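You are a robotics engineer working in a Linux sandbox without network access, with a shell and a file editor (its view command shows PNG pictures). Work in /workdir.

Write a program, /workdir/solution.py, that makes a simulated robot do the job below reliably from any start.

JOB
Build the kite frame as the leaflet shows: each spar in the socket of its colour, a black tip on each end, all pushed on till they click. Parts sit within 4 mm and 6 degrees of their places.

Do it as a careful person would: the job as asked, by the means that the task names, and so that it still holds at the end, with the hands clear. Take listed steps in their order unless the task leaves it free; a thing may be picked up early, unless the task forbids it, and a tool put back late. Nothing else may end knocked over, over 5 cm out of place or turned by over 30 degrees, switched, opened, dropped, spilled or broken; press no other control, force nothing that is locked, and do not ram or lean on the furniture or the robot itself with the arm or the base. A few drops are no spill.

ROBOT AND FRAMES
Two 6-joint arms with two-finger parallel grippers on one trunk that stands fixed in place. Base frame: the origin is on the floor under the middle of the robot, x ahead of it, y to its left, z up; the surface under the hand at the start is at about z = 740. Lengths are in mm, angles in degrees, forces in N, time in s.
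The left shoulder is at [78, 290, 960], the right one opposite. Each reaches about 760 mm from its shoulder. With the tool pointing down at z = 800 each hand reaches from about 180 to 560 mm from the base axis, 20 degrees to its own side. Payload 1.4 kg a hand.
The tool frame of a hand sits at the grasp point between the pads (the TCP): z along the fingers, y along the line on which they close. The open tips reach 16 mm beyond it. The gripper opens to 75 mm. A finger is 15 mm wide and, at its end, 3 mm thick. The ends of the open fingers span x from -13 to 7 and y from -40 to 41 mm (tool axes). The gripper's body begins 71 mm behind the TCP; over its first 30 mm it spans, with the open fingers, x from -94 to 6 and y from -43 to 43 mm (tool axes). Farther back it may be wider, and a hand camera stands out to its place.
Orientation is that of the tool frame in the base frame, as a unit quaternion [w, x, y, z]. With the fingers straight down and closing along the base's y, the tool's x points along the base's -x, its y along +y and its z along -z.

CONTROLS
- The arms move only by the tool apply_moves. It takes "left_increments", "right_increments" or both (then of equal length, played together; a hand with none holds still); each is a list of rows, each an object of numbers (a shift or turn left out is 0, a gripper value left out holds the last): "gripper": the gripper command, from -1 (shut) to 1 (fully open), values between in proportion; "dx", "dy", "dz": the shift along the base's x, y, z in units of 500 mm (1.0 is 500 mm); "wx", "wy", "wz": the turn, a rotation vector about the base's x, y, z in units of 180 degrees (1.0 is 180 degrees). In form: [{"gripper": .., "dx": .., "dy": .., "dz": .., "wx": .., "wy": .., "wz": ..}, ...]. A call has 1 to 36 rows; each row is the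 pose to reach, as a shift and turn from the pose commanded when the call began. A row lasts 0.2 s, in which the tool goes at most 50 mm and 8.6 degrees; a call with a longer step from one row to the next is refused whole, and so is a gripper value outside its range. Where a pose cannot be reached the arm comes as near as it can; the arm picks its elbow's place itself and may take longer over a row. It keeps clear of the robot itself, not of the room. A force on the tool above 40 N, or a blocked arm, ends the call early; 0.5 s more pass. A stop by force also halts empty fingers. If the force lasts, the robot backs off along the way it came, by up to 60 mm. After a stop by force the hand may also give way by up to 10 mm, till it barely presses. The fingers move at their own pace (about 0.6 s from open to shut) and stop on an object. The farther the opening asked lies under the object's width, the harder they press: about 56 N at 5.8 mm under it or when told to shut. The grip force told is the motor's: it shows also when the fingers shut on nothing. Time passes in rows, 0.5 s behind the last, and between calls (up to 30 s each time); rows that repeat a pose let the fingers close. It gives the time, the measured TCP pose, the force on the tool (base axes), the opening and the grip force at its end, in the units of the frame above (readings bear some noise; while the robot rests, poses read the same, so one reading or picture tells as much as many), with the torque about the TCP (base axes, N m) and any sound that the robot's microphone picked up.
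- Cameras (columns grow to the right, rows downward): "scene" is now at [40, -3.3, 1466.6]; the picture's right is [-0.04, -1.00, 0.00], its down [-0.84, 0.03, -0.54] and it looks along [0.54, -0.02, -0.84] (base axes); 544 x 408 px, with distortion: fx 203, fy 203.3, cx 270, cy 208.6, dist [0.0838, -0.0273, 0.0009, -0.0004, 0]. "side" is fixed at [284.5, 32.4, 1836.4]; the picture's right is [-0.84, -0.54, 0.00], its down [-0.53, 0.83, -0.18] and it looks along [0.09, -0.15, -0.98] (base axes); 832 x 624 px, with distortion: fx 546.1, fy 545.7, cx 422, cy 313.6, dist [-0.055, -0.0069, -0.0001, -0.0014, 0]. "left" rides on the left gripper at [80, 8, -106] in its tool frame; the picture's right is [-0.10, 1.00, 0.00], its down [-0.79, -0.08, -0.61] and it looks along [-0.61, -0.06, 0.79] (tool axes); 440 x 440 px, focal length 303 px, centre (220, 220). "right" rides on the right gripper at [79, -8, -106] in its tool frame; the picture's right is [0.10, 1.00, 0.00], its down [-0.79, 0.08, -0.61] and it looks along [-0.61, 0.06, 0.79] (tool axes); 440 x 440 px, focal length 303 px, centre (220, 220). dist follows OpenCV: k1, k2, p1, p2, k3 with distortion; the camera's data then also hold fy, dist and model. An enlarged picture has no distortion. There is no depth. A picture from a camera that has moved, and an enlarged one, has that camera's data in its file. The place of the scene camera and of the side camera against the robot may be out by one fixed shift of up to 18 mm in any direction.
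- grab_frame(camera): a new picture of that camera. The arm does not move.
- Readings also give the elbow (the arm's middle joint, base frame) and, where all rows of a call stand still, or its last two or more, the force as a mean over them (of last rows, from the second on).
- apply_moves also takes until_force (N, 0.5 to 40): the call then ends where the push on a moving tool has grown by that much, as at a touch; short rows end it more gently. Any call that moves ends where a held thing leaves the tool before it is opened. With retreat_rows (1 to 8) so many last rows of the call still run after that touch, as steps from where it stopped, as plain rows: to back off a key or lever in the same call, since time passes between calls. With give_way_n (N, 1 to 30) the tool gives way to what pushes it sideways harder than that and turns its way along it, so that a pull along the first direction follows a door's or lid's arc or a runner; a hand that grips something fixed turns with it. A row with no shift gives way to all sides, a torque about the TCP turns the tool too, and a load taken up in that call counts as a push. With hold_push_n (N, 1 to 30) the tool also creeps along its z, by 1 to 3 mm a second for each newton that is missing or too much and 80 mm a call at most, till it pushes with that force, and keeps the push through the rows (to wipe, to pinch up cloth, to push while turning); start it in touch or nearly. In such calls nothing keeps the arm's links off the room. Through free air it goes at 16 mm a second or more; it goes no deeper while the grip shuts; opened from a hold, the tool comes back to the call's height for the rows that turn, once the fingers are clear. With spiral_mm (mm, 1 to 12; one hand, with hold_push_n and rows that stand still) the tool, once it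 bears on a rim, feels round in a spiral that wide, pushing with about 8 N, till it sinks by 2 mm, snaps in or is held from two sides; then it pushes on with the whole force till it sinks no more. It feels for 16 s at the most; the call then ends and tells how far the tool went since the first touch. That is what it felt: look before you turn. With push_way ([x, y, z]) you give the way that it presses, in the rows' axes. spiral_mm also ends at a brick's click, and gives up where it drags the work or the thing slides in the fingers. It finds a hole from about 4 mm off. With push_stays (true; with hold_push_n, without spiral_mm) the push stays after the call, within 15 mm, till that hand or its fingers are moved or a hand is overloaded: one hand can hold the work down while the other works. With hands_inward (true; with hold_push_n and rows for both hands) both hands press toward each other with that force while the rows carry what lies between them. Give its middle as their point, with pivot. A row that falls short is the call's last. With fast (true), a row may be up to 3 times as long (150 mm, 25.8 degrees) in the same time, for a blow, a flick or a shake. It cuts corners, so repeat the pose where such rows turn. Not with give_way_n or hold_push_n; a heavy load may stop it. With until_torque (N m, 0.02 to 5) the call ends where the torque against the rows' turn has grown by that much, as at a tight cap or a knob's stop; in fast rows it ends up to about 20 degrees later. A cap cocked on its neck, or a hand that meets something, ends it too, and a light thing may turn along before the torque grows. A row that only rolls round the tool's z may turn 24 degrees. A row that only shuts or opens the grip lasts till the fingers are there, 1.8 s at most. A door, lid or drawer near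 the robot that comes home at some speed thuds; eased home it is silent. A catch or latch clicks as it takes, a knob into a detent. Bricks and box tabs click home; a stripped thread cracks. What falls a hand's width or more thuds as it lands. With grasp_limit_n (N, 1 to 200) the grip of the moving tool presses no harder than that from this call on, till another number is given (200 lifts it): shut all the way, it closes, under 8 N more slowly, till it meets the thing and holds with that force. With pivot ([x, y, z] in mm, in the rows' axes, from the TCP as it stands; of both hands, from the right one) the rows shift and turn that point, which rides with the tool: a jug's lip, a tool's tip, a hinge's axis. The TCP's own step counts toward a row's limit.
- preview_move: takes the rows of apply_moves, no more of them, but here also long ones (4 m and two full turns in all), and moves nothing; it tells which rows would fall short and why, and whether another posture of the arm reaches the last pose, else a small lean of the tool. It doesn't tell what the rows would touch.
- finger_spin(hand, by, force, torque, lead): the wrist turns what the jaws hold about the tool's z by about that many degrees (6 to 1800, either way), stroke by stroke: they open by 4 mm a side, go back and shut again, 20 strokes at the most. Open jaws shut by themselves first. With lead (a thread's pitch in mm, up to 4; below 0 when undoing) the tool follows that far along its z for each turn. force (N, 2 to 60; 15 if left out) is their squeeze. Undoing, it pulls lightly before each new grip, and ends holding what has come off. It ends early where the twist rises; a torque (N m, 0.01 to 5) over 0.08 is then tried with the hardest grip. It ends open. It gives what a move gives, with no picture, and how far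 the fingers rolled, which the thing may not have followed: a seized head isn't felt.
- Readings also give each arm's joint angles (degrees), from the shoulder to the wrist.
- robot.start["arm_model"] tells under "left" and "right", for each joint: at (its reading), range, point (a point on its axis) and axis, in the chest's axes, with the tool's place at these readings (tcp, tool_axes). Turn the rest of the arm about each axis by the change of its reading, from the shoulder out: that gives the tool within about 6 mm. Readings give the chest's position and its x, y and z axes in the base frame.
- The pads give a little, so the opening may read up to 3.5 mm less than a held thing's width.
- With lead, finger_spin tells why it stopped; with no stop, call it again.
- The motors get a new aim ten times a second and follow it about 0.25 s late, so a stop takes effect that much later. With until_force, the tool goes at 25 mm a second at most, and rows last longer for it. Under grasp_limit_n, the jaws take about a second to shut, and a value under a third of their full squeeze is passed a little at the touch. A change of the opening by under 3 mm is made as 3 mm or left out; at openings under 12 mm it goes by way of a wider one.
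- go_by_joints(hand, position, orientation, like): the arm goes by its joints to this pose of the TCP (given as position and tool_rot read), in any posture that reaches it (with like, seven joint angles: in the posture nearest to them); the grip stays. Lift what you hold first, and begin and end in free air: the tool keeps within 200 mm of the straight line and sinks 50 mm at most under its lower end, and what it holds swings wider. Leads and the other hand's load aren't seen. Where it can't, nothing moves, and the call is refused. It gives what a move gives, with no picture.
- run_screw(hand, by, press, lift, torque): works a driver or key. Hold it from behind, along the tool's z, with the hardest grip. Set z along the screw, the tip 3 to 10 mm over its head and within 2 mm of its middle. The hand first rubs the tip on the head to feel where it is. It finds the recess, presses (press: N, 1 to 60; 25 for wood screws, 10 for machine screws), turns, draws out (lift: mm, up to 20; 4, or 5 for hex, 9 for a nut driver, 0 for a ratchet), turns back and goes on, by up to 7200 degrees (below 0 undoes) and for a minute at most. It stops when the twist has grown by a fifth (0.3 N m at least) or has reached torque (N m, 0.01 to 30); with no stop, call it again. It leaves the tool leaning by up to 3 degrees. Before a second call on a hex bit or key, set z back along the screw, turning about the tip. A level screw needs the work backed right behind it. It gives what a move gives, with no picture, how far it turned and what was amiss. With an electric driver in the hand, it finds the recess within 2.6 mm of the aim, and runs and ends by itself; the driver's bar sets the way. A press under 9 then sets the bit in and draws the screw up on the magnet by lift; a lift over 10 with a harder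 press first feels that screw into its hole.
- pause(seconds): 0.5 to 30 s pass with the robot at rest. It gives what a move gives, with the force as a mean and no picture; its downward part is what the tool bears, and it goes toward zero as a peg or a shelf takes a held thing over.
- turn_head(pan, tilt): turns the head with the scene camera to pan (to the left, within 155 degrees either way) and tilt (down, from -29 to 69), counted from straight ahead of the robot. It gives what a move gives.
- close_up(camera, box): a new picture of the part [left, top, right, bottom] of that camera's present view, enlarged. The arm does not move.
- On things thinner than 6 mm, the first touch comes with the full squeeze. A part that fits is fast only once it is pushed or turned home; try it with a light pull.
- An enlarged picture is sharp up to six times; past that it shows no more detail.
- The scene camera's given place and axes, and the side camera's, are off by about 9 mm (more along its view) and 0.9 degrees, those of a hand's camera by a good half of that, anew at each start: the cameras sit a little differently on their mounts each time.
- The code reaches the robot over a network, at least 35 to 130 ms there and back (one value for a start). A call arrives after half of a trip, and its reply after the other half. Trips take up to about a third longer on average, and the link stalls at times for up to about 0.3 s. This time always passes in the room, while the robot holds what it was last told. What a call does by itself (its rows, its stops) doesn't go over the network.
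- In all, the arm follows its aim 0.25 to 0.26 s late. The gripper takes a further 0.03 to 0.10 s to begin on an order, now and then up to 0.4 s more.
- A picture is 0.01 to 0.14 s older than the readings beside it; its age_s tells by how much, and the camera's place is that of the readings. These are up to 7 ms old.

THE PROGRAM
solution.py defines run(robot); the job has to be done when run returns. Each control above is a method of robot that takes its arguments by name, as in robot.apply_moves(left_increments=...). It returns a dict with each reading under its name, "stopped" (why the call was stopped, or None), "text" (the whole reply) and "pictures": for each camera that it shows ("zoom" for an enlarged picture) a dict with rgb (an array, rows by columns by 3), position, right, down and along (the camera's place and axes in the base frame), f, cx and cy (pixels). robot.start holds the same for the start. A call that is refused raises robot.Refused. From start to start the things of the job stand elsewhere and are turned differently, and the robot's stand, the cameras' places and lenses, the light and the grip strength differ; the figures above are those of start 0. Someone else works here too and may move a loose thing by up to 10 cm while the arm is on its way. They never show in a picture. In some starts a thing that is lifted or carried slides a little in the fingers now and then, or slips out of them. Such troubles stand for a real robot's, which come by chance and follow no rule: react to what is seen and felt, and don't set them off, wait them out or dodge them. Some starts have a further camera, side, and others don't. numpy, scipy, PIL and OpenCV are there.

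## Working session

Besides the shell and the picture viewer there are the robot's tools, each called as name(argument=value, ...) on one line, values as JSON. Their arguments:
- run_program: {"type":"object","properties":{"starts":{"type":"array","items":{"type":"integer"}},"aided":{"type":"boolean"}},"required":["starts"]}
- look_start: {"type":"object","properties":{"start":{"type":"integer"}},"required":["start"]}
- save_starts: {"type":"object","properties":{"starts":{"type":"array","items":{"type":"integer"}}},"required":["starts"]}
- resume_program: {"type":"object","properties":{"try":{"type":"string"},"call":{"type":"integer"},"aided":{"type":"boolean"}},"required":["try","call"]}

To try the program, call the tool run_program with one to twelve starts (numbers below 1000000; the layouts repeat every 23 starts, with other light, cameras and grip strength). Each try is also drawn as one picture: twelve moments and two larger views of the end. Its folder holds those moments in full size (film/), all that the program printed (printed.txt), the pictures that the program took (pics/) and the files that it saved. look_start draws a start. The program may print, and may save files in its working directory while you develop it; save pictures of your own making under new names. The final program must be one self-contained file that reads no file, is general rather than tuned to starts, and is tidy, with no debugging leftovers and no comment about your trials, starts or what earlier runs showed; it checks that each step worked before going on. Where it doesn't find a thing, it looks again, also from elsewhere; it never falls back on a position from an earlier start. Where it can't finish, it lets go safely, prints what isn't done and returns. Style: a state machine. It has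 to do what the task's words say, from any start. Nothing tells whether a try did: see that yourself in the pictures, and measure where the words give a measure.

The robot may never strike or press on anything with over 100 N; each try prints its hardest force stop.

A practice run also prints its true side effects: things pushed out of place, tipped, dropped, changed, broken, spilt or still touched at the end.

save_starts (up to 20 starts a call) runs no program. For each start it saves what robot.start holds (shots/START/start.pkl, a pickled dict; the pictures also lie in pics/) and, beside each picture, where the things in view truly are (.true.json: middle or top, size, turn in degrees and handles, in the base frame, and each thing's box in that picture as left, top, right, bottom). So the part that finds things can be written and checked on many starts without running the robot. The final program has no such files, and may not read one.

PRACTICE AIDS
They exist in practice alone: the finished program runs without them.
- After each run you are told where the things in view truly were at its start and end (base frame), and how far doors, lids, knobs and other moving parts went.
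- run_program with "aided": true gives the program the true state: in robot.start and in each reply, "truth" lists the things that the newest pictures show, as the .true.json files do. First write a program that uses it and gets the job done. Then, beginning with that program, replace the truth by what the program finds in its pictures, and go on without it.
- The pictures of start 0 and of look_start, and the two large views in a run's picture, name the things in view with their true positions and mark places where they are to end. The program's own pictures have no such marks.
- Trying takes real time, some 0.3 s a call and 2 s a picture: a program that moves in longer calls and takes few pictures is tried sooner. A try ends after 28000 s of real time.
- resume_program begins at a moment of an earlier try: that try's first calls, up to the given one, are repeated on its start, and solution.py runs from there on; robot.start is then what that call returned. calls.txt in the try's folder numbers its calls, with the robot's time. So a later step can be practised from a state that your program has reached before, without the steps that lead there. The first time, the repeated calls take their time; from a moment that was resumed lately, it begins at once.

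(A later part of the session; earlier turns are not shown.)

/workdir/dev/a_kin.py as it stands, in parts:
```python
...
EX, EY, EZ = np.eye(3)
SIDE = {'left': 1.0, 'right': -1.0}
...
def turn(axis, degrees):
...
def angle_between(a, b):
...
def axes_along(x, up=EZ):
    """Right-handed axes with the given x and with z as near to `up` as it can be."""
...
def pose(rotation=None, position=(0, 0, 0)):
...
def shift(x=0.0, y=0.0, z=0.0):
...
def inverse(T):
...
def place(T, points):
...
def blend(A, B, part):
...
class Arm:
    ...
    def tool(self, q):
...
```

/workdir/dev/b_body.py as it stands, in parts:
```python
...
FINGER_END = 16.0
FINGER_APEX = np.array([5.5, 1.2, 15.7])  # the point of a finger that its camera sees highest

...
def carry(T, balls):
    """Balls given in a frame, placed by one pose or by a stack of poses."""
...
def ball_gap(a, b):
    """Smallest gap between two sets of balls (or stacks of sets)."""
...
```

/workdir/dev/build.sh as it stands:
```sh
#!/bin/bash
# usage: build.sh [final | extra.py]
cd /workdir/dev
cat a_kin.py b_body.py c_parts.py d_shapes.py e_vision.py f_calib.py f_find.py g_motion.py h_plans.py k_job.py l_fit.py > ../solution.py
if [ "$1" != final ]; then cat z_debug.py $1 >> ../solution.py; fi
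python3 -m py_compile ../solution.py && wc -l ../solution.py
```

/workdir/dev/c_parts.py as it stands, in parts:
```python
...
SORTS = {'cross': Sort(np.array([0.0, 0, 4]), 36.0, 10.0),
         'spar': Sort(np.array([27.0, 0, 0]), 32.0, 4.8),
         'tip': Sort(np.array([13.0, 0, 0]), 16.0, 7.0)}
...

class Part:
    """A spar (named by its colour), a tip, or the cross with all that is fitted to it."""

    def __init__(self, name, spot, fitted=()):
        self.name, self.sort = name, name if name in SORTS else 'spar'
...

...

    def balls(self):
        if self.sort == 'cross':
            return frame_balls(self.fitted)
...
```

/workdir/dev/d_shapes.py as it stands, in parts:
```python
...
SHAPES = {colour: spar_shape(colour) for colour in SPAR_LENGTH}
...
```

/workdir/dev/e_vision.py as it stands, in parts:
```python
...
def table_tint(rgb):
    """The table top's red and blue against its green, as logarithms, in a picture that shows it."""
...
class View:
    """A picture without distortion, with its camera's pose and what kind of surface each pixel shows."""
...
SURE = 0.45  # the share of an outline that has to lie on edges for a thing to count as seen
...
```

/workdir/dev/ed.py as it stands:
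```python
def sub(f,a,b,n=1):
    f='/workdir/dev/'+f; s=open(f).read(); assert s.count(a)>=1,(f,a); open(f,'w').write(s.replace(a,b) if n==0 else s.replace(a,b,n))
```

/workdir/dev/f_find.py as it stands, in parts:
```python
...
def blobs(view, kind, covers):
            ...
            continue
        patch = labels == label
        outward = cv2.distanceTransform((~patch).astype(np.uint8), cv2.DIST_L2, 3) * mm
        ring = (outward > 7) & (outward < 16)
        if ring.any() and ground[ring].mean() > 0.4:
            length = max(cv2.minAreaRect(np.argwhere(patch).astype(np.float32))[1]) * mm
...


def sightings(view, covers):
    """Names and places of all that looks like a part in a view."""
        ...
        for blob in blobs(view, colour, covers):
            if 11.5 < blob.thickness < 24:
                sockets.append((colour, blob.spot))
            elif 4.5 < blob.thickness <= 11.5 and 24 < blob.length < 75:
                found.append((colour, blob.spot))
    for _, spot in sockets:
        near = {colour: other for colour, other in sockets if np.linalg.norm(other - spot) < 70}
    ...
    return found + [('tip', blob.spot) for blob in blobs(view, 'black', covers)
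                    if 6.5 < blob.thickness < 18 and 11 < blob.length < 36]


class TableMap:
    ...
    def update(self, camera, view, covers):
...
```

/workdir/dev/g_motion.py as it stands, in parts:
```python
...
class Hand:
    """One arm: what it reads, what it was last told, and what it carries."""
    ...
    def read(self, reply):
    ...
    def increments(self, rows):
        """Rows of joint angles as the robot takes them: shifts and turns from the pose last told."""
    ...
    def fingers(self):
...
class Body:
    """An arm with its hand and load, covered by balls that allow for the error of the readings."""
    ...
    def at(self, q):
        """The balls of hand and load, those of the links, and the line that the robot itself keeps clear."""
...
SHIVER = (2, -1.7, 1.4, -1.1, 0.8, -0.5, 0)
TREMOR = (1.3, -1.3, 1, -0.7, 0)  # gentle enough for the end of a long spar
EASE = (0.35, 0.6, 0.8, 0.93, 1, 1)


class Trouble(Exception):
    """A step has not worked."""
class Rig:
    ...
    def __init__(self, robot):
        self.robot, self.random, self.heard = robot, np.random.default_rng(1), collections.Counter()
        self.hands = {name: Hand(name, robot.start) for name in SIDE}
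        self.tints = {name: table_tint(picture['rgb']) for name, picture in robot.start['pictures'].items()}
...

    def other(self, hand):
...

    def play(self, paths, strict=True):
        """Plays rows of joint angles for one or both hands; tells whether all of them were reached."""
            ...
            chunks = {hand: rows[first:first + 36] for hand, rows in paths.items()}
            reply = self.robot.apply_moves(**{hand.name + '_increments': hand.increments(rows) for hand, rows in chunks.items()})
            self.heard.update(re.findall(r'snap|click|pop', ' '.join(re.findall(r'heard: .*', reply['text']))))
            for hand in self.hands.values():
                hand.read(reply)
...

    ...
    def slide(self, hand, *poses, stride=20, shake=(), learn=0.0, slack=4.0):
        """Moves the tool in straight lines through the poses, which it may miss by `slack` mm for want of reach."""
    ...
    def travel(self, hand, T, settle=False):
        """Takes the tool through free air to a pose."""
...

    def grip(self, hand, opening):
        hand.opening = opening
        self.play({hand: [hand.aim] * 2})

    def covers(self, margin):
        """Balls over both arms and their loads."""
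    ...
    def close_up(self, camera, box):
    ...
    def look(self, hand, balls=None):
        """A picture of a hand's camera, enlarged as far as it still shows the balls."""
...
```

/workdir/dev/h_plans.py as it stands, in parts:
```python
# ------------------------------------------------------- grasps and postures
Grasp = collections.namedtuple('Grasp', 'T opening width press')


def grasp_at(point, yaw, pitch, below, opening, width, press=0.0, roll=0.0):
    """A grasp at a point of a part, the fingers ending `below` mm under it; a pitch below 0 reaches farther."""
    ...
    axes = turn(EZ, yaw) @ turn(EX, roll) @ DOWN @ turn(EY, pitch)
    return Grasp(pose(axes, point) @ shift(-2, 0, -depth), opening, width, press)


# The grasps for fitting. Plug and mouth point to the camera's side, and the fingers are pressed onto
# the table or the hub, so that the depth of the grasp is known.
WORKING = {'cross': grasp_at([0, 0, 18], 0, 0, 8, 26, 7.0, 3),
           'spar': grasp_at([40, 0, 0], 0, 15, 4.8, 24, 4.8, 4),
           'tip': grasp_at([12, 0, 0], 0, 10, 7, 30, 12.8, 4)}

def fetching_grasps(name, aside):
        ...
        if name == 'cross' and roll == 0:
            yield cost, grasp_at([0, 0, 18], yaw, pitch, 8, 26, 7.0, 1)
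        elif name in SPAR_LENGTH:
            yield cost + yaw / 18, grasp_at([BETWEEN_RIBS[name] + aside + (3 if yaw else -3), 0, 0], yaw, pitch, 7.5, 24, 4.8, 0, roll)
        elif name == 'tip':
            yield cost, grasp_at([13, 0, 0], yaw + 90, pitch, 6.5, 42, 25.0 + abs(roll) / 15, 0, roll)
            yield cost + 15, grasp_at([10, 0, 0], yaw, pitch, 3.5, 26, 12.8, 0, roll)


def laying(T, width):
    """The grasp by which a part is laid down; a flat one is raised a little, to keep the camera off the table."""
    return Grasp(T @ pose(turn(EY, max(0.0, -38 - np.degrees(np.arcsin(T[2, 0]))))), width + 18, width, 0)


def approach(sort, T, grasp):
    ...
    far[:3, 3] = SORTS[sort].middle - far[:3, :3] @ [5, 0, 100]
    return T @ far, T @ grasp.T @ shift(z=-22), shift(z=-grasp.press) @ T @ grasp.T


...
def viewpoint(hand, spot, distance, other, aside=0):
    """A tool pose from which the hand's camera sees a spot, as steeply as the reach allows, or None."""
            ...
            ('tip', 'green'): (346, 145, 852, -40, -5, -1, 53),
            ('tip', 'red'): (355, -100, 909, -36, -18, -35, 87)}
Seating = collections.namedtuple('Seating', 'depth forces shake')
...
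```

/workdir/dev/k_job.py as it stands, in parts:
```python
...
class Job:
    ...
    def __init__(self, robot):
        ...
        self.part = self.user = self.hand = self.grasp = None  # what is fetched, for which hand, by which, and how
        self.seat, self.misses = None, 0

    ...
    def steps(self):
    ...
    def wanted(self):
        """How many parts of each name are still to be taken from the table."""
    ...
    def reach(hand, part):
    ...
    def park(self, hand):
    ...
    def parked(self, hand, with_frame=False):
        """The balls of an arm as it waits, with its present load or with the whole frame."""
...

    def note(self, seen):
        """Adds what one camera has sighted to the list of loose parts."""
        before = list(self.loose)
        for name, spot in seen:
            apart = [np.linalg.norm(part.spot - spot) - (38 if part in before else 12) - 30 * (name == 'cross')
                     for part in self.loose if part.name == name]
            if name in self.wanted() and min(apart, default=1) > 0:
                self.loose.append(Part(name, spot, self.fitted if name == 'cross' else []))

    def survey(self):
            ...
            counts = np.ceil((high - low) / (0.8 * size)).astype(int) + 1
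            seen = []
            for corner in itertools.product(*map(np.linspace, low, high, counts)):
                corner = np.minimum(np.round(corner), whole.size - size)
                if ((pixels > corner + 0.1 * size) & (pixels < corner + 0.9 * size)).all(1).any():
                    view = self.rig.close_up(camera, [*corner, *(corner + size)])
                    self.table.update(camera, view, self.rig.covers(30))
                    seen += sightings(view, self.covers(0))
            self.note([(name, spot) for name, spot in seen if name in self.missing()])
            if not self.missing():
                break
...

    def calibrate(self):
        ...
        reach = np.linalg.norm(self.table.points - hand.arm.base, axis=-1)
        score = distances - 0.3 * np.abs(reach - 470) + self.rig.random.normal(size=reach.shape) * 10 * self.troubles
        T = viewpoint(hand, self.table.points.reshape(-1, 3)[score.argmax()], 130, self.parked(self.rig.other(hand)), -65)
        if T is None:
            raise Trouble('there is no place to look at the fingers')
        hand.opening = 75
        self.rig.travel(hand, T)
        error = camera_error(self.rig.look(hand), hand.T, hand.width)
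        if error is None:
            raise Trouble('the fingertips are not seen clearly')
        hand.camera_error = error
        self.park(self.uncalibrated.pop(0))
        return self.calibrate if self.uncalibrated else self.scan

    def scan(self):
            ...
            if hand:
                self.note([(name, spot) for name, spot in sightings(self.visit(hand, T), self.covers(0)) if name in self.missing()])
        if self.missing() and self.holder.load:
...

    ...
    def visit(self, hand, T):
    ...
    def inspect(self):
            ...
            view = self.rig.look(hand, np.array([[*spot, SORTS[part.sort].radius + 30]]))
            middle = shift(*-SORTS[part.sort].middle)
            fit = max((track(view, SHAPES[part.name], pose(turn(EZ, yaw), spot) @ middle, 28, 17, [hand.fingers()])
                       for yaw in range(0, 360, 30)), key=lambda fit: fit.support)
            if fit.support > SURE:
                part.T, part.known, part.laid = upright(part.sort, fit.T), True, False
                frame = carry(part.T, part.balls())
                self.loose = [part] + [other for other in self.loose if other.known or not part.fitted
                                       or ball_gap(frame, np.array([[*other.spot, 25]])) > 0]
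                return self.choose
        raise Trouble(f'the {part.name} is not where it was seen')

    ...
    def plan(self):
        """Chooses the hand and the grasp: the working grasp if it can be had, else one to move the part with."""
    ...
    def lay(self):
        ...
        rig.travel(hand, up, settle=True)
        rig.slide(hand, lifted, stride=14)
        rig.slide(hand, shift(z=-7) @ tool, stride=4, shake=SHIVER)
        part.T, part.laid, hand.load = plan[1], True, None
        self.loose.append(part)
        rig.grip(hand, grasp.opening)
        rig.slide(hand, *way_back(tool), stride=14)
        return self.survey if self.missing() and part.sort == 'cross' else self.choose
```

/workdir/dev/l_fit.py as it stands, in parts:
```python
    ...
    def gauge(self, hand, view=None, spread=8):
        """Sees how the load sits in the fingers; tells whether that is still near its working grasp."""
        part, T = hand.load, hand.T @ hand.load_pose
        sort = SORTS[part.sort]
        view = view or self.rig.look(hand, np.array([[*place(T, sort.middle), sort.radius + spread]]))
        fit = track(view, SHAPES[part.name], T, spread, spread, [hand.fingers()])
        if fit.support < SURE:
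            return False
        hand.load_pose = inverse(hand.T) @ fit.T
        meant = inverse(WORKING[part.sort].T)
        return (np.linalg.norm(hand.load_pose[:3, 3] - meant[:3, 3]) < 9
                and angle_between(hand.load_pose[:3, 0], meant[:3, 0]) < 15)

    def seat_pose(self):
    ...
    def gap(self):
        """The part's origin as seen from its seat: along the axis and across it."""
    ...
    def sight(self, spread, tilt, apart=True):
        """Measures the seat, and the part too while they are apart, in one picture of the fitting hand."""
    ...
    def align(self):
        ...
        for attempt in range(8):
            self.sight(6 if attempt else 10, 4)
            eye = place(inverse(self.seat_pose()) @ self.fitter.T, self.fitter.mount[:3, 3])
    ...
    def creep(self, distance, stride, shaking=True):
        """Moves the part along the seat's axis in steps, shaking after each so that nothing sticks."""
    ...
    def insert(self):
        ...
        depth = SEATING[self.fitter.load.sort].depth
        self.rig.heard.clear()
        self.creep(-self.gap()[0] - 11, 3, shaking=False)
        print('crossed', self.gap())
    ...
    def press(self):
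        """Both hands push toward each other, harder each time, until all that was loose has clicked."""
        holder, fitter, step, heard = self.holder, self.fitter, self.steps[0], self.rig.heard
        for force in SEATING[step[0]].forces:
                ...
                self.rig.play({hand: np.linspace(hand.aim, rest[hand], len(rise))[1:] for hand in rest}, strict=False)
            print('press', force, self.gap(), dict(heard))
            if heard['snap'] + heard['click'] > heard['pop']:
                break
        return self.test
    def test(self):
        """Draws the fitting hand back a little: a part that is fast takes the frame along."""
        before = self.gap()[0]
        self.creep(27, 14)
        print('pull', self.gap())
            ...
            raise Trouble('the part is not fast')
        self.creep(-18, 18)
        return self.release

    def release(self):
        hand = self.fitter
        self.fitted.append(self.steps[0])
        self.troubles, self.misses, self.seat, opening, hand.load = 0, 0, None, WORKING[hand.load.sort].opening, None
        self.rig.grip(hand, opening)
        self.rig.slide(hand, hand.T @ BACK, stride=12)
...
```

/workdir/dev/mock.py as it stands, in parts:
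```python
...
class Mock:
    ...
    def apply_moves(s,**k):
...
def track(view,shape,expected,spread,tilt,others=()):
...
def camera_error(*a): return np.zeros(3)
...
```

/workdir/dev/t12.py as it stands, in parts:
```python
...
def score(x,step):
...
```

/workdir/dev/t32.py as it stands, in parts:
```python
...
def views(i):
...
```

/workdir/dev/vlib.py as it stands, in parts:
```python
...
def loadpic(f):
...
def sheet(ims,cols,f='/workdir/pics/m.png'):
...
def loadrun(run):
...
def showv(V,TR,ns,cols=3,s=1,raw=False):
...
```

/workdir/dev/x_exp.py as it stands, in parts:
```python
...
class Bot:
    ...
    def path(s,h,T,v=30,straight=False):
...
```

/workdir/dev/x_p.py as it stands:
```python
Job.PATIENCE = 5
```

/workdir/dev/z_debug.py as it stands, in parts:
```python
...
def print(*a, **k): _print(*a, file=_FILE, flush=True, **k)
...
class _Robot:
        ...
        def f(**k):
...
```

View /workdir/pics/m.png

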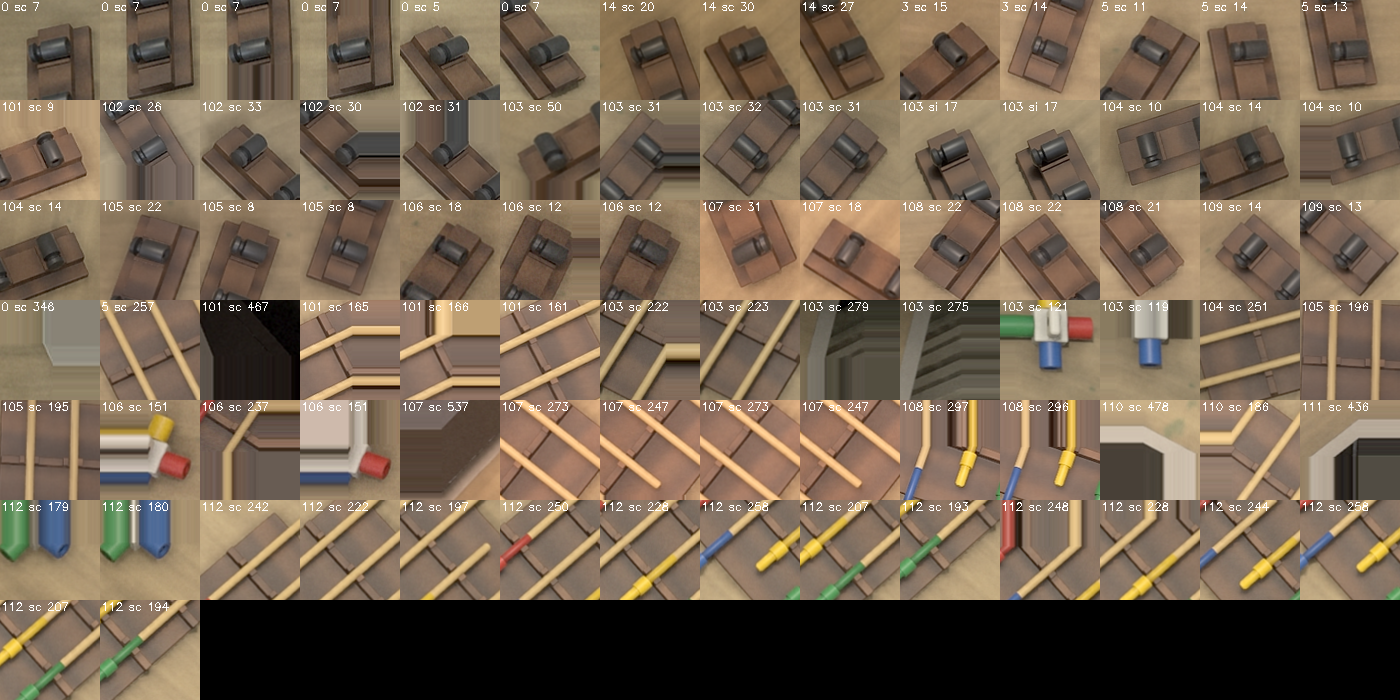

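```bash
cd /workdir; export OMP_NUM_THREADS=1 OPENBLAS_NUM_THREADS=1; cat > /tmp/a.py <<'E'
exec(open('/workdir/dev/vlib.py').read())
import re
ims=[]
for run in ('029_start103','029_start108','029_start110'):
    L=open(f'runs/{run}/log.txt').read()
    for m in re.finditer(r'calibrate: the f.*\n\[(\d+)',L):
        n=int(m.group(1)); f=[g for g in sorted(glob.glob(f'runs/{run}/pics/*_left.png')+glob.glob(f'runs/{run}/pics/*_right.png')) if n-3<=int(os.path.basename(g)[:3])<=n+1]; print(n,f); ims.append(((loadpic(f[-1])['rgb']/255)**.7*255).astype(np.uint8))
for run,ns in (('029_start102',[107]),('029_start104',None)):
    V,TR=loadrun(run)
    for n in ns or [t['view'] for t in TR if t['name']=='end' and t['support']<.45]:
        showv(V,TR,[n],1); ims.append(np.array(Image.open('pics/m.png')))
sheet([cv2.resize(i,(370,370)) for i in ims],4)
E
python3 /tmp/a.py; grep errors runs/029*/log.txt | grep -v 'array(\[0., 0., 0.\])' | cut -c10-
```

```text
29 ['runs/029_start103/pics/028_left.png']
54 []
start101/log.txt:    errors [array([-1.8,  0.5,  5. ]), array([-1.1, -2.3, -1.3])]
start102/log.txt:    errors [array([4.2, 3.7, 2.1]), array([-3.3, -0.8,  6. ])]
start103/log.txt:    errors [array([1.3, 4.7, 0.2]), array([-3.3,  5.6,  4.8])]
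start104/log.txt:    errors [array([-2.9,  7.8,  9.6]), array([3.4, 2.5, 6.9])]
start105/log.txt:    errors [array([ 3.9, -1.1,  9.7]), array([-2. , -1.6,  3.2])]
start106/log.txt:    errors [array([-1.4,  3.9,  8.6]), array([-4.1, -2.3,  5.4])]
start107/log.txt:    errors [array([-4.6,  1.3,  9.7]), array([ 3.3,  0.8, -0.9])]
start108/log.txt:    errors [array([-2.4, -4. , -0.3]), array([-1.3,  3.5,  1.7])]
start109/log.txt:    errors [array([0.9, 6.6, 6.5]), array([ 0.4, -0.2,  8.3])]
start110/log.txt:    errors [array([-9.7,  0.1, 18. ]), array([-8. ,  2. ,  0.1])]
start111/log.txt:    errors [array([-4.3, -0.8, -0.9]), array([1.4, 7.5, 4. ])]
start112/log.txt:    errors [array([-0.5,  2. , -3. ]), array([ 6.4, -0.4, -4.8])]Traceback (most recent call last):
  File "/tmp/a.py", line 7, in <module>
    n=int(m.group(1)); f=[g for g in sorted(glob.glob(f'runs/{run}/pics/*_left.png')+glob.glob(f'runs/{run}/pics/*_right.png')) if n-3<=int(os.path.basename(g)[:3])<=n+1]; print(n,f); ims.append(((loadpic(f[-1])['rgb']/255)**.7*255).astype(np.uint8))
                                                                                                                                                                                                             ~^^^^
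IndexError: list index out of range
```

View /workdir/pics/m.png

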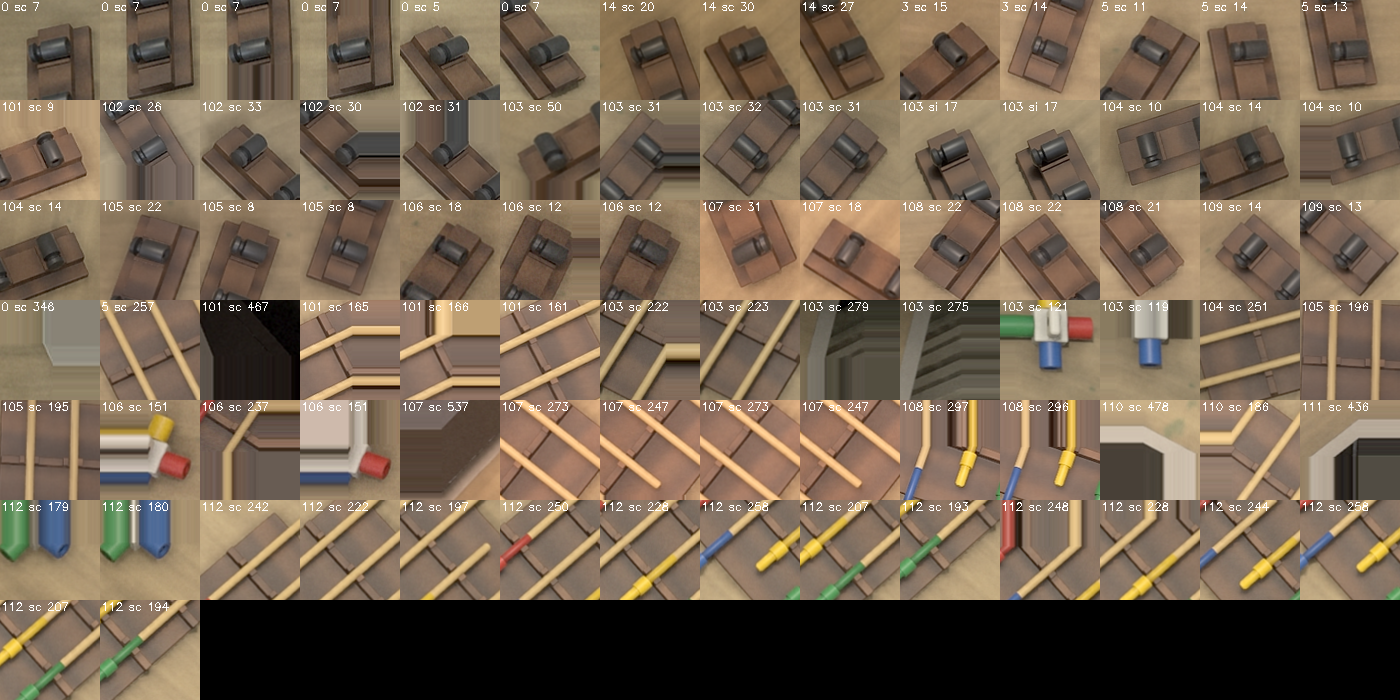

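```bash
cd /workdir; export OMP_NUM_THREADS=1 OPENBLAS_NUM_THREADS=1; cat > /tmp/a.py <<'E'
exec(open('/workdir/dev/vlib.py').read())
ims=[]
for run,k in (('029_start103',2),('029_start108',1),('029_start110',2)):
    f=[g for g in sorted(glob.glob(f'runs/{run}/pics/*_left.png')+glob.glob(f'runs/{run}/pics/*_right.png')) if '000_' not in g][:k]; print(f)
    ims+=[((loadpic(g)['rgb']/255)**.7*255).astype(np.uint8) for g in f]
for run,ns in (('029_start102',[107]),('029_start104',None)):
    V,TR=loadrun(run)
    for n in ns or [t['view'] for t in TR if t['name']=='end' and t['support']<.45]:
        showv(V,TR,[n],1); ims.append(np.array(Image.open('pics/m.png')))
sheet([cv2.resize(i,(370,370)) for i in ims],4)
E
python3 /tmp/a.py
```

```text
['runs/029_start103/pics/028_left.png', 'runs/029_start103/pics/032_right.png']
['runs/029_start108/pics/018_left.png']
['runs/029_start110/pics/021_left.png', 'runs/029_start110/pics/025_right.png']
```

View /workdir/pics/m.png

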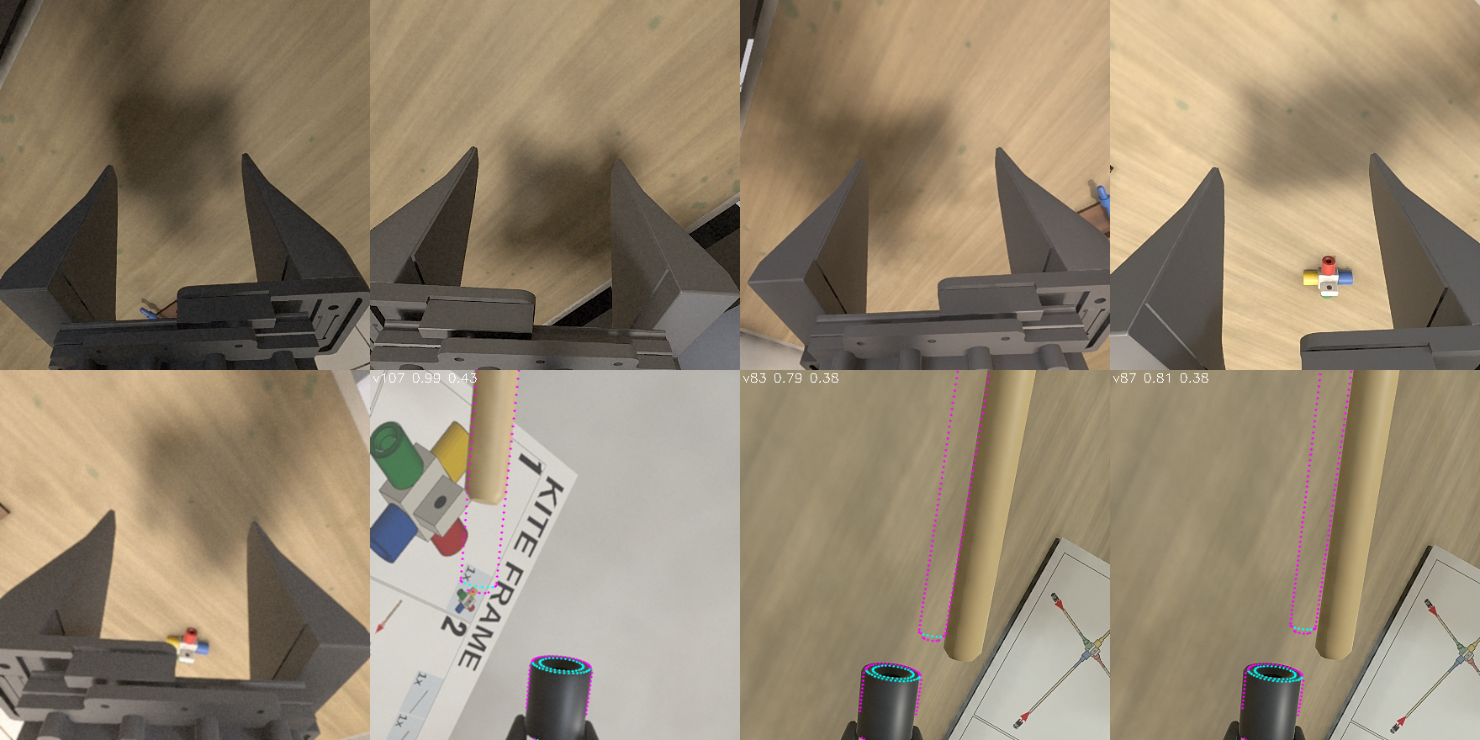

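```bash
cd /workdir; export OMP_NUM_THREADS=1 OPENBLAS_NUM_THREADS=1; grep -A12 '^\[12[0-9].*pick yellow' runs/029_start108/log.txt | cut -c1-200 | head -30; grep -B8 -A12 'out of reach' runs/029_start104/log.txt | cut -c1-120; cat > /tmp/a.py <<'E'
exec(open('/workdir/dev/vlib.py').read())
d='runs/029_start108'; D=pickle.load(open(d+'/tracks.pkl','rb')); st=pickle.load(open(d+'/start.pkl','rb')); h=Hand('right',st)
for m in D['moves']:
    if 128<=m['call']<=137 and 'right' in m['rows']:
        T=h.arm.tool(m['rows']['right']); print(m['call'],m['state'],len(T),T[0,:3,3].round(),T[-1,:3,3].round(),T[-1,:3,2].round(1),T[-1,:3,0].round(1),h.arm.tool(m['after']['right'][1])[:3,3].round())
        if m['call']==136:
            q=m['after']['right'][1]; print(np.degrees(q)); b=Body(h,5); own,links,_=b.at(q); print('ymin',(own[:,1]-own[:,3]).min(),(links[:,1]-links[:,3]).min(),'xmin',(own[:,0]-own[:,3]).min(), 'z',(own[:,2]-own[:,3]).min())
E
python3 /tmp/a.py; ls runs/029_start108/film; grep -n '^13[5-8] ' runs/029_start108/calls.txt | cut -c1-200
```

```text
[122 t=244] pick yellow [564.4  -7.1 773.5] right
      v18 yellow 0.85 d [-14.1   4.6  -1.2] a 3.6
      v19 yellow 0.65 d [ 6.3 -1.4 -5.3] a 2.0
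      v20 yellow 0.56 d [ 1.  -0.3 -0.8] a 0.7
    width 4.4
[132 t=266] lay   right
   >> 137 stopped in row 9 (right hand): the force on the tool passed its limit at 40 N (the readings are from after the stop); the commanded pose is now the measured one ['stopped in row 9 (right han
lay: a move was cut short: stopped in row 9 (right hand): the force on the tool passed its limit at 40 N (the readings are from after the stop); the commanded pose is now the measured one
[137 t=276] recover   
[138 t=277] lay   right
    laid yellow [247.  -53.9 744.8] [2.6 9.7 0. ]
[145 t=289] plan yellow [247.  -53.9 744.8] 
    grasp working 0.0s
[239 t=455] inspect red [ 521.8 -213.7  755. ] 
    at [ 516.3 -219.8  759.1] axis [ 8.6  5.  -0.4] support 0.83
[243 t=460] plan red [ 516.3 -219.8  759.1] 
    grasp (array([ 1.7,  0. , -9.8]), 4.8) 1.0s
[243 t=460] pick red [ 516.3 -219.8  759.1] right
      v53 red 0.87 d [0.7 0.6 0.7] a 3.1
      v54 red 0.83 d [ 5.6 -0.9  2.2] a 0.2
      v55 red 0.84 d [ 0.9 -0.8  1.4] a 0.4
pick: a pose is out of reach
[251 t=479] recover   
[252 t=481] lay   right
    laid red [263.4  86.5 744.8] [ 8.7 -5.   0. ]
[259 t=494] plan red [263.4  86.5 744.8] 
    grasp working 0.0s
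[259 t=494] pick red [263.4  86.5 744.8] right
      v56 red 0.85 d [ 1.3  1.5 -1.1] a 1.8
      v57 red 0.90 d [-0.4  3.6  0.8] a 0.6
    width 4.4
[267 t=508] present   
      v58 red 0.92 d [-4.4 -0.5 -3.2] a 0.5
      v59 cross 0.82 d [-0.3  0.   0.1] a 0.1
128 pick 11 [566.  -8. 788.] [577. -12. 777.] [ 0.7 -0.3 -0.7] [-0.6  0.3 -0.7] [576. -12. 777.]
129 pick 2 [577. -12. 777.] [577. -12. 777.] [ 0.7 -0.3 -0.7] [-0.6  0.3 -0.7] [576. -12. 777.]
130 pick 3 [577. -12. 781.] [577. -12. 791.] [ 0.7 -0.3 -0.7] [-0.6  0.3 -0.7] [574. -13. 778.]
131 pick 3 [577. -12. 804.] [577. -12. 817.] [ 0.7 -0.3 -0.7] [-0.6  0.3 -0.7] [574. -14. 802.]
134 lay 23 [559.  -3. 818.] [253. -33. 815.] [ 0.2  0.6 -0.8] [-0.2 -0.8 -0.6] [252. -34. 814.]
135 lay 4 [253. -33. 804.] [254. -33. 769.] [ 0.2  0.6 -0.8] [-0.2 -0.8 -0.6] [256. -30. 774.]
136 lay 13 [254. -33. 765.] [254. -33. 747.] [ 0.2  0.6 -0.8] [-0.2 -0.8 -0.6] [266. -13. 768.]
[ 49.01  22.37 145.72 -28.34 -16.42 -20.45]
ymin -182.15404594966836 -333.1042632493744 xmin 202.38627228346587 z 753.1352212500939
137 recover 4 [266. -13. 782.] [266. -13. 810.] [ 0.2  0.7 -0.7] [-0.2 -0.7 -0.7] [262. -20. 802.]
00_0s.png
01_19s.png
02_40s.png
03_65s.png
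04_91s.png
05_115s.png
06_154s.png
07_190s.png
08_227s.png
09_272s.png
10_319s.png
11_356s.png
135:135 272.2 s apply_moves
136:136 273.6 s apply_moves
137:137 275.9 s apply_moves
138:138 277.3 s apply_moves
```

```bash
cd /workdir; export OMP_NUM_THREADS=1 OPENBLAS_NUM_THREADS=1; cat > /tmp/a.py <<'E'
exec(open('/workdir/dev/vlib.py').read())
import re
E={}
for d in sorted(glob.glob('shots/*')):
    st=pickle.load(open(d+'/start.pkl','rb'))
    for n in SIDE:
        h=Hand(n,st); e=camera_error(View(st['pictures'][n],table_tint(st['pictures'][n]['rgb'])),h.T,h.width)
        if e is not None: E[int(d[6:]),n]=e
A=np.array(list(E.values())); print(len(A),A.mean(0),A.std(0))
for n in SIDE: A=np.array([e for k,e in E.items() if k[1]==n]); print(n,len(A),A.mean(0),A.std(0))
R={}
for d in sorted(glob.glob('runs/02[5-9]*')):
    if not os.path.exists(d+'/log.txt'): continue
    L=[l for l in open(d+'/log.txt') if 'errors' in l]
    if L:
        v=np.array(re.findall(r'-?\d+\.\d*',L[-1]),float).reshape(2,3); s=int(d.split('start')[1]); R[s,'left'],R[s,'right']=v
A=np.array(list(R.values())); print('runs',len(A),A.mean(0),A.std(0))
A=np.array([R[k]-E[k] for k in R if k in E]); print('diff',len(A),A.mean(0),A.std(0))
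E
python3 /tmp/a.py
```

```text
50 [-1.33  0.17  2.94] [4.3  3.44 5.79]
left 28 [-2.38  0.04  4.94] [4.35 3.73 5.69]
right 22 [0.01 0.34 0.4 ] [3.84 3.03 4.84]
runs 36 [-1.22  0.67  2.84] [3.71 3.44 5.35]
diff 28 [ 0.09 -0.16 -0.05] [0.77 0.85 0.38]
```

```bash
cd /workdir/dev; python3 - <<'E'
from ed import sub
sub('b_body.py','[5.5, 1.2, 15.7]','[5.5, 2.0, 15.7]')
# grasps
sub('h_plans.py',"'T opening width press')","'T opening width lead')")
sub('h_plans.py',"def grasp_at(point, yaw, pitch, below, opening, width, press=0.0, roll=0.0):","def grasp_at(point, yaw, pitch, below, opening, width, lead=(0, 0, 0), roll=0.0):")
sub('h_plans.py',"shift(-2, 0, -depth), opening, width, press)","shift(-2, 0, -depth), opening, width, shift(*lead))")
sub('h_plans.py',"""# The grasps for fitting. Plug and mouth point to the camera's side, and the fingers are pressed onto
# the table or the hub, so that the depth of the grasp is known.
WORKING = {'cross': grasp_at([0, 0, 18], 0, 0, 8, 26, 7.0, 3),
           'spar': grasp_at([40, 0, 0], 0, 15, 4.8, 24, 4.8, 4),
           'tip': grasp_at([12, 0, 0], 0, 10, 7, 30, 12.8, 4)}""","""# The grasps for fitting. Plug and mouth point to the camera's side, and the fingers are pressed onto the
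# table or the hub, so that the depth of the grasp is known; the lead allows for their sliding as they press.
WORKING = {'cross': grasp_at([0, 0, 18], 0, 0, 8, 26, 7.0, (0, 0, -4.5)),
           'spar': grasp_at([42, 0, 0], 0, 15, 4.8, 24, 4.8, (-3, 0, -4.5)),
           'tip': grasp_at([10, 0, 0], 0, 10, 7, 30, 12.8, (-3.5, 0, -4.5))}""")
sub('h_plans.py',"8, 26, 7.0, 1)","8, 26, 7.0, (0, 0, -2))")
sub('h_plans.py',"7.5, 24, 4.8, 0, roll)","7.5, 24, 4.8, roll=roll)")
sub('h_plans.py',"abs(roll) / 15, 0, roll)","abs(roll) / 15, roll=roll)")
sub('h_plans.py',"3.5, 26, 12.8, 0, roll)","5, 26, 12.8, roll=roll)")
sub('h_plans.py',"width + 18, width, 0)","width + 18, width, shift())")
sub('h_plans.py',"return T @ far, T @ grasp.T @ shift(z=-22), shift(z=-grasp.press) @ T @ grasp.T","return T @ far, T @ grasp.lead @ grasp.T @ shift(z=-25), T @ grasp.lead @ grasp.T")
sub('h_plans.py',"(355, -100, 909, -36, -18, -35, 87)","(300, 0, 935, -28, -5, -52, 96)")
# finding
sub('f_find.py',"""        patch = labels == label
""","""        patch = labels == label
        if patch[[0, -1]].any() or patch[:, [0, -1]].any():
            continue
""")
sub('f_find.py',"""def sightings(view, covers):""","""def recognise(view, name, spot, spread, others=()):
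    \"\"\"The best fit of a part that lies near a spot, turned any way; None if nothing there looks like it.\"\"\"
    middle = shift(*-SORTS[name if name in SORTS else 'spar'].middle)
    fit = max((track(view, SHAPES[name], pose(turn(EZ, yaw), spot) @ middle, spread, 17, others) for yaw in range(0, 360, 30)),
              key=lambda fit: fit.support)
    return fit if fit.support > SURE + 0.17 * (name == 'tip') else None


def sightings(view, covers):""")
sub('f_find.py',"""            if 11.5 < blob.thickness < 24:
                sockets.append((colour, blob.spot))
            elif 4.5 < blob.thickness <= 11.5 and 24 < blob.length < 75:
                found.append((colour, blob.spot))
""","""            if 4.5 < blob.thickness < (14.5 if blob.length > 36 else 11.5) and 24 < blob.length < 75:
                found.append((colour, blob.spot))
            elif 11.5 < blob.thickness < 24:
                sockets.append((colour, blob.spot))
""")
sub('f_find.py',"""                    if 6.5 < blob.thickness < 18 and 11 < blob.length < 36]""","""                    if 6.5 < blob.thickness < 20 and 11 < blob.length < 40]""")
sub('k_job.py',"""    def note(self, seen):
        \"\"\"Adds what one camera has sighted to the list of loose parts.\"\"\"
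        before = list(self.loose)
        for name, spot in seen:
            apart = [np.linalg.norm(part.spot - spot) - (38 if part in before else 12) - 30 * (name == 'cross')
                     for part in self.loose if part.name == name]
            if name in self.wanted() and min(apart, default=1) > 0:
                self.loose.append(Part(name, spot, self.fitted if name == 'cross' else []))
""","""    def note(self, views):
        \"\"\"Adds the missing parts that the views of one camera show to the list of loose parts.\"\"\"
        before, missing = list(self.loose), self.missing()
        for view in views:
            for name, spot in sightings(view, self.covers(0)):
                apart = [np.linalg.norm(part.spot - spot) - (38 if part in before or name != 'tip' else 12)
                         for part in self.loose if part.name == name]
                if name in missing and min(apart, default=1) > 0 and (name != 'tip' or recognise(view, name, spot, 10)):
                    self.loose.append(Part(name, spot, self.fitted if name == 'cross' else []))
""")
sub('k_job.py',"""            seen = []
            for corner""","""            views = []
            for corner""")
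sub('k_job.py',"""                    view = self.rig.close_up(camera, [*corner, *(corner + size)])
                    self.table.update(camera, view, self.rig.covers(30))
                    seen += sightings(view, self.covers(0))
            self.note([(name, spot) for name, spot in seen if name in self.missing()])
""","""                    views.append(self.rig.close_up(camera, [*corner, *(corner + size)]))
                    self.table.update(camera, views[-1], self.rig.covers(30))
            self.note(views)
""")
sub('k_job.py',"self.note([(name, spot) for name, spot in sightings(self.visit(hand, T), self.covers(0)) if name in self.missing()])","self.note([self.visit(hand, T)])")
sub('k_job.py',"""        score = distances - 0.3 * np.abs(reach - 470) + self.rig.random.normal(size=reach.shape) * 10 * self.troubles
        T = viewpoint(hand, self.table.points.reshape(-1, 3)[score.argmax()], 130, self.parked(self.rig.other(hand)), -65)
        if T is None:
            raise Trouble('there is no place to look at the fingers')
        hand.opening = 75
        self.rig.travel(hand, T)
        error = camera_error(self.rig.look(hand), hand.T, hand.width)
        if error is None:
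            raise Trouble('the fingertips are not seen clearly')
        hand.camera_error = error
        self.park(self.uncalibrated.pop(0))
        return self.calibrate if self.uncalibrated else self.scan
""","""        score = distances - 0.3 * np.abs(reach - 470) + self.rig.random.normal(size=reach.shape) * 10 * self.troubles
        spot = self.table.points.reshape(-1, 3)[score.argmax()]
        for distance in (130, 230, 180):  # each puts the hand's shadow elsewhere
            T = viewpoint(hand, spot, distance, self.parked(self.rig.other(hand)), 25 - 0.7 * distance)
            error = None if T is None else camera_error(self.visit(hand, T), hand.T, hand.width)
            if error is not None:
                hand.camera_error = error
                self.park(self.uncalibrated.pop(0))
                return self.calibrate if self.uncalibrated else self.scan
        raise Trouble('the fingertips are not seen clearly')
""")
sub('k_job.py',"""            middle = shift(*-SORTS[part.sort].middle)
            fit = max((track(view, SHAPES[part.name], pose(turn(EZ, yaw), spot) @ middle, 28, 17, [hand.fingers()])
                       for yaw in range(0, 360, 30)), key=lambda fit: fit.support)
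            if fit.support > SURE:
""","""            fit = recognise(view, part.name, spot, 28, [hand.fingers()])
            if fit:
""")
sub('k_job.py',"""                frame = carry(part.T, part.balls())
                self.loose = [part] + [other for other in self.loose if other.known or not part.fitted
                                       or ball_gap(frame, np.array([[*other.spot, 25]])) > 0]
                return self.choose
""","""                self.loose = [part] + [other for other in self.loose if other.known or not part.explains(other)]
                return self.choose
""")
sub('c_parts.py',"""    def balls(self):
        if self.sort == 'cross':""","""    def explains(self, sighting):
        \"\"\"Whether what was taken for another part can only have been this one, or something fitted to it.\"\"\"
        return (sighting.name == self.name != 'tip'
                or bool(self.fitted) and ball_gap(carry(self.T, self.balls()), np.array([[*sighting.spot, 25]])) < 0)

    def balls(self):
        if self.sort == 'cross':""")
# laying
sub('k_job.py',"""        rig.slide(hand, lifted, stride=14)
        rig.slide(hand, shift(z=-7) @ tool, stride=4, shake=SHIVER)
        part.T, part.laid, hand.load = plan[1], True, None
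        self.loose.append(part)
        rig.grip(hand, grasp.opening)
""","""        if part.fitted:  # held loosely, the frame settles on the table without bending its joints
            rig.slide(hand, shift(z=28) @ tool, stride=14)
            rig.grip(hand, 0, LOOSE_GRIP)
            rig.slide(hand, shift(z=-8) @ tool, stride=3)
        else:
            rig.slide(hand, lifted, stride=14)
            rig.slide(hand, shift(z=-5) @ tool, stride=4, shake=SHIVER)
        part.T, part.laid, hand.load = plan[1], True, None
        self.loose.append(part)
        rig.grip(hand, grasp.opening)
""")
sub('g_motion.py',"def play(self, paths, strict=True):","def play(self, paths, strict=True, **options):")
sub('g_motion.py',"""            reply = self.robot.apply_moves(**{hand.name + '_increments': hand.increments(rows) for hand, rows in chunks.items()})""","""            reply = self.robot.apply_moves(**{hand.name + '_increments': hand.increments(rows) for hand, rows in chunks.items()},
                                           **options)""")
sub('g_motion.py',"""    def grip(self, hand, opening):
        hand.opening = opening
        self.play({hand: [hand.aim] * 2})""","""    def grip(self, hand, opening, force=FIRM_GRIP):
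        hand.opening = opening
        self.play({hand: [hand.aim] * 2}, grasp_limit_n=force)""")
sub('g_motion.py',"EASE = (0.35, 0.6, 0.8, 0.93, 1, 1)\n","EASE = (0.35, 0.6, 0.8, 0.93, 1, 1)\nFIRM_GRIP, LOOSE_GRIP = 200, 4\n")
sub('g_motion.py',"""            self.heard.update(re.findall(r'snap|click|pop', ' '.join(re.findall(r'heard: .*', reply['text']))))
""","""            sounds = ' '.join(re.findall(r'heard: .*', reply['text']))
            self.clicks += sounds.count('snap') + sounds.count('click') - sounds.count('pop')
""")
sub('g_motion.py',"""        self.robot, self.random, self.heard = robot, np.random.default_rng(1), collections.Counter()
""","""        self.robot, self.random = robot, np.random.default_rng(1)
        self.clicks = 0  # joints heard to go home, less those heard to pop out
""")
# fitting
sub('l_fit.py',"""        part, T = hand.load, hand.T @ hand.load_pose
        sort = SORTS[part.sort]
        view = view or self.rig.look(hand, np.array([[*place(T, sort.middle), sort.radius + spread]]))
        fit = track(view, SHAPES[part.name], T, spread, spread, [hand.fingers()])
        if fit.support < SURE:
            return False
        hand.load_pose = inverse(hand.T) @ fit.T
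        meant = inverse(WORKING[part.sort].T)
        return (np.linalg.norm(hand.load_pose[:3, 3] - meant[:3, 3]) < 9
                and angle_between(hand.load_pose[:3, 0], meant[:3, 0]) < 15)
""","""        part, T, first = hand.load, hand.T @ hand.load_pose, view is None
        sort, meant = SORTS[part.sort], inverse(WORKING[part.sort].T)
        view = view or self.rig.look(hand, np.array([[*place(T, sort.middle), sort.radius + spread]]))
        fit = track(view, SHAPES[part.name], T, spread, spread, [hand.fingers()])
        if fit.support < SURE:
            return False
        seen = inverse(hand.T) @ fit.T
        if part.sort == 'tip':  # the grasp tells its distance and its tilt better than a picture
            known = blend(meant, levelled(seen, seen, view.T[:3, 3]), 0.4) if first else hand.load_pose
            seen = levelled(seen, known, place(inverse(hand.T), view.T[:3, 3]))
        hand.load_pose = seen
        return np.linalg.norm(seen[:3, 3] - meant[:3, 3]) < 10 and angle_between(seen[:3, 0], meant[:3, 0]) < 15
""".replace("blend(meant, levelled(seen, seen, view.T[:3, 3]), 0.4)","blend(meant, seen, 0.4)"))
sub('c_parts.py',"""class Part:""","""def levelled(seen, known, eye):
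    \"\"\"A round part's pose, slid along the line of sight and tipped until it lies in the xy plane of `known`.\"\"\"
    seen, eye = inverse(known) @ seen, place(inverse(known), eye)
    return known @ pose(axes_along(seen[:3, 0] * (1, 1, 0)), eye + (seen[:3, 3] - eye) * eye[2] / (eye[2] - seen[2, 3]))


class Part:""")
sub('l_fit.py',"self.sight(6 if attempt else 10, 4)","self.sight(8 if attempt else 22, 4)")
sub('l_fit.py',"        self.rig.heard.clear()\n","")
sub('l_fit.py',"holder, fitter, step, heard = self.holder, self.fitter, self.steps[0], self.rig.heard","holder, fitter, step = self.holder, self.fitter, self.steps[0]")
sub('l_fit.py',"""self.gap(), dict(heard))
            if heard['snap'] + heard['click'] > heard['pop']:
""","""self.gap(), 'snap' * (self.rig.clicks - self.clicks))
            if self.rig.clicks > self.clicks:
""")
sub('l_fit.py',"""        before = self.gap()[0]
        self.creep(27, 14)""","""        before, clicks = self.gap()[0], self.rig.clicks
        self.creep(27, 14)""")
sub('l_fit.py',"""        self.creep(-18, 18)
        return self.release
""","""        self.creep(-18, 18)
        self.troubles += self.rig.clicks < clicks
        return self.press if self.rig.clicks < clicks else self.release
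""")
sub('l_fit.py',"""        self.troubles, self.misses, self.seat, opening, hand.load = 0, 0, None, WORKING[hand.load.sort].opening, None
""","""        self.troubles, self.misses, self.clicks, self.seat = 0, 0, self.rig.clicks, None
        opening, hand.load = WORKING[hand.load.sort].opening, None
""")
sub('k_job.py',"self.seat, self.misses = None, 0","self.seat, self.misses, self.clicks = None, 0, 0  # the seat's pose in the holding hand; clicks before this step")
E
grep -n 'def shift\|def blend\|def axes_along' -A6 a_kin.py; grep -n 'apply_moves\|def close_up\|heard' mock.py | head
```

```text
47:def axes_along(x, up=EZ):
48-    """Right-handed axes with the given x and with z as near to `up` as it can be."""
49-    x = unit(x)
50-    y = np.cross(up, x)
51-    if np.linalg.norm(y) < 1e-6:
52-        y = np.cross(np.roll(up, 1), x)
53-    y = unit(y)
--
65:def shift(x=0.0, y=0.0, z=0.0):
66-    return pose(None, (x, y, z))
67-
68-
69-def inverse(T):
70-    return pose(T[:3, :3].T, -T[:3, :3].T @ T[:3, 3])
71-
--
77:def blend(A, B, part):
78-    R = rot(part * rotvec(B[:3, :3] @ A[:3, :3].T)) @ A[:3, :3]
79-    return pose(R, A[:3, 3] + part * (B[:3, 3] - A[:3, 3]))
80-
81-
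82-def pose_gap(A, B):
83-    """Distance (mm) and angle (degrees) between two poses."""
22:    def apply_moves(s,**k):
39:    def close_up(s,camera,box): s.pics+=1; return dict(pictures={'zoom':s.start['pictures'][camera]})
```

```bash
cd /workdir/dev; export OMP_NUM_THREADS=1 OPENBLAS_NUM_THREADS=1; python3 - <<'E'
from ed import sub
sub('l_fit.py',"""                self.loose.append(part)
        if self.seat is not None:""","""                self.loose.append(part)
            elif hand.load:
                rig.grip(hand, 0)
        if self.seat is not None:""")
E
echo "Job.PATIENCE = 7" > x_p.py; ./build.sh x_p.py; cd /workdir; sed -n 1,64p dev/mock.py | cut -c1-200 | tail -30
```

```text
1721 ../solution.py
            elif w<1:
                t=min(s.things,key=lambda t:np.linalg.norm(place(t[1],[{'cross':0,'tip':13}.get(t[0],50),0,0])-T[:3,3])); w=s.job.grasp.width; s.held[h]=(t,inverse(T)@t[1],w)
            q=Rotation.from_matrix(T[:3,:3]).as_quat(); s.r.update({h+'_position':T[:3,3],h+'_tool_rot':np.roll(q,1),h+'_gripper_width':w})
        s.r.update(text='',stopped=None); return s.r
    def close_up(s,camera,box): s.pics+=1; return dict(pictures={'zoom':s.start['pictures'][camera]})
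    def grab_frame(s,camera): s.pics+=1; return dict(pictures=s.start['pictures'])
def track(view,shape,expected,spread,tilt,others=()):
    name=next(k for k,v in SHAPES.items() if v is shape)
    if name=='end': return Fit(expected,None,1.)
    T=min((t[1] for t in M.things if t[0]==name),key=lambda T:np.linalg.norm(T[:3,3]-expected[:3,3]))
    return Fit(T,None,1.)
def sightings(view,covers): return [(t[0],place(t[1],SORTS[t[0] if t[0] in SORTS else 'spar'].middle)) for t in M.things if not any(t is v[0] for v in M.held.values())]
def camera_error(*a): return np.zeros(3)
def upd(self,camera,view,covers):
    P=self.points; L=self.layers['x']; L[:]=np.where((P[...,0]>EDGE)&(P[...,0]<720)&(abs(P[...,1])<490),1,-1)
    for T,h in M.rests: L[(abs(place(inverse(T),P))[...,:2]<h[:2]+4).all(-1)]=-1
TableMap.update=upd
def insert(self):
    t=M.held['right'][0]; M.things=[x for x in M.things if x is not t]; return self.release
Job.insert=insert
EDGE=int(os.environ.get('EDGE',260)); V=os.environ.get('V')
_lay=Job.lay;_pick=Job.pick
def lay(self):
    p=self.hand.load; r=_lay(self); room=self.table.room(self.distances(p),carry(p.T,p.balls())); M.log.append(f'({p.spot[0]:.0f},{p.spot[1]:.0f})r{room:.0f}'); return r
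def pick(self):
    g=self.grasp; M.log.append(f"{self.hand.name[0].upper()}:{self.part.name[:3]}"+('' if g is WORKING[self.part.sort] else f"/{angle_between(g.T[:3,2],-EZ):.0f}{'b' if g.width==12.8 else ''}")); retu
Job.lay=lay;Job.pick=pick
if __name__=='__main__':
  for i in map(int,sys.argv[1:]):
    M=Mock(i); M.log=[]; t=time.time(); M.job=Job(M); M.job.run(); print(i,M.n,'calls',M.pics,'pics',M.rows,'rows %.0fs'%(time.time()-t),' '.join(M.log),flush=True)
```

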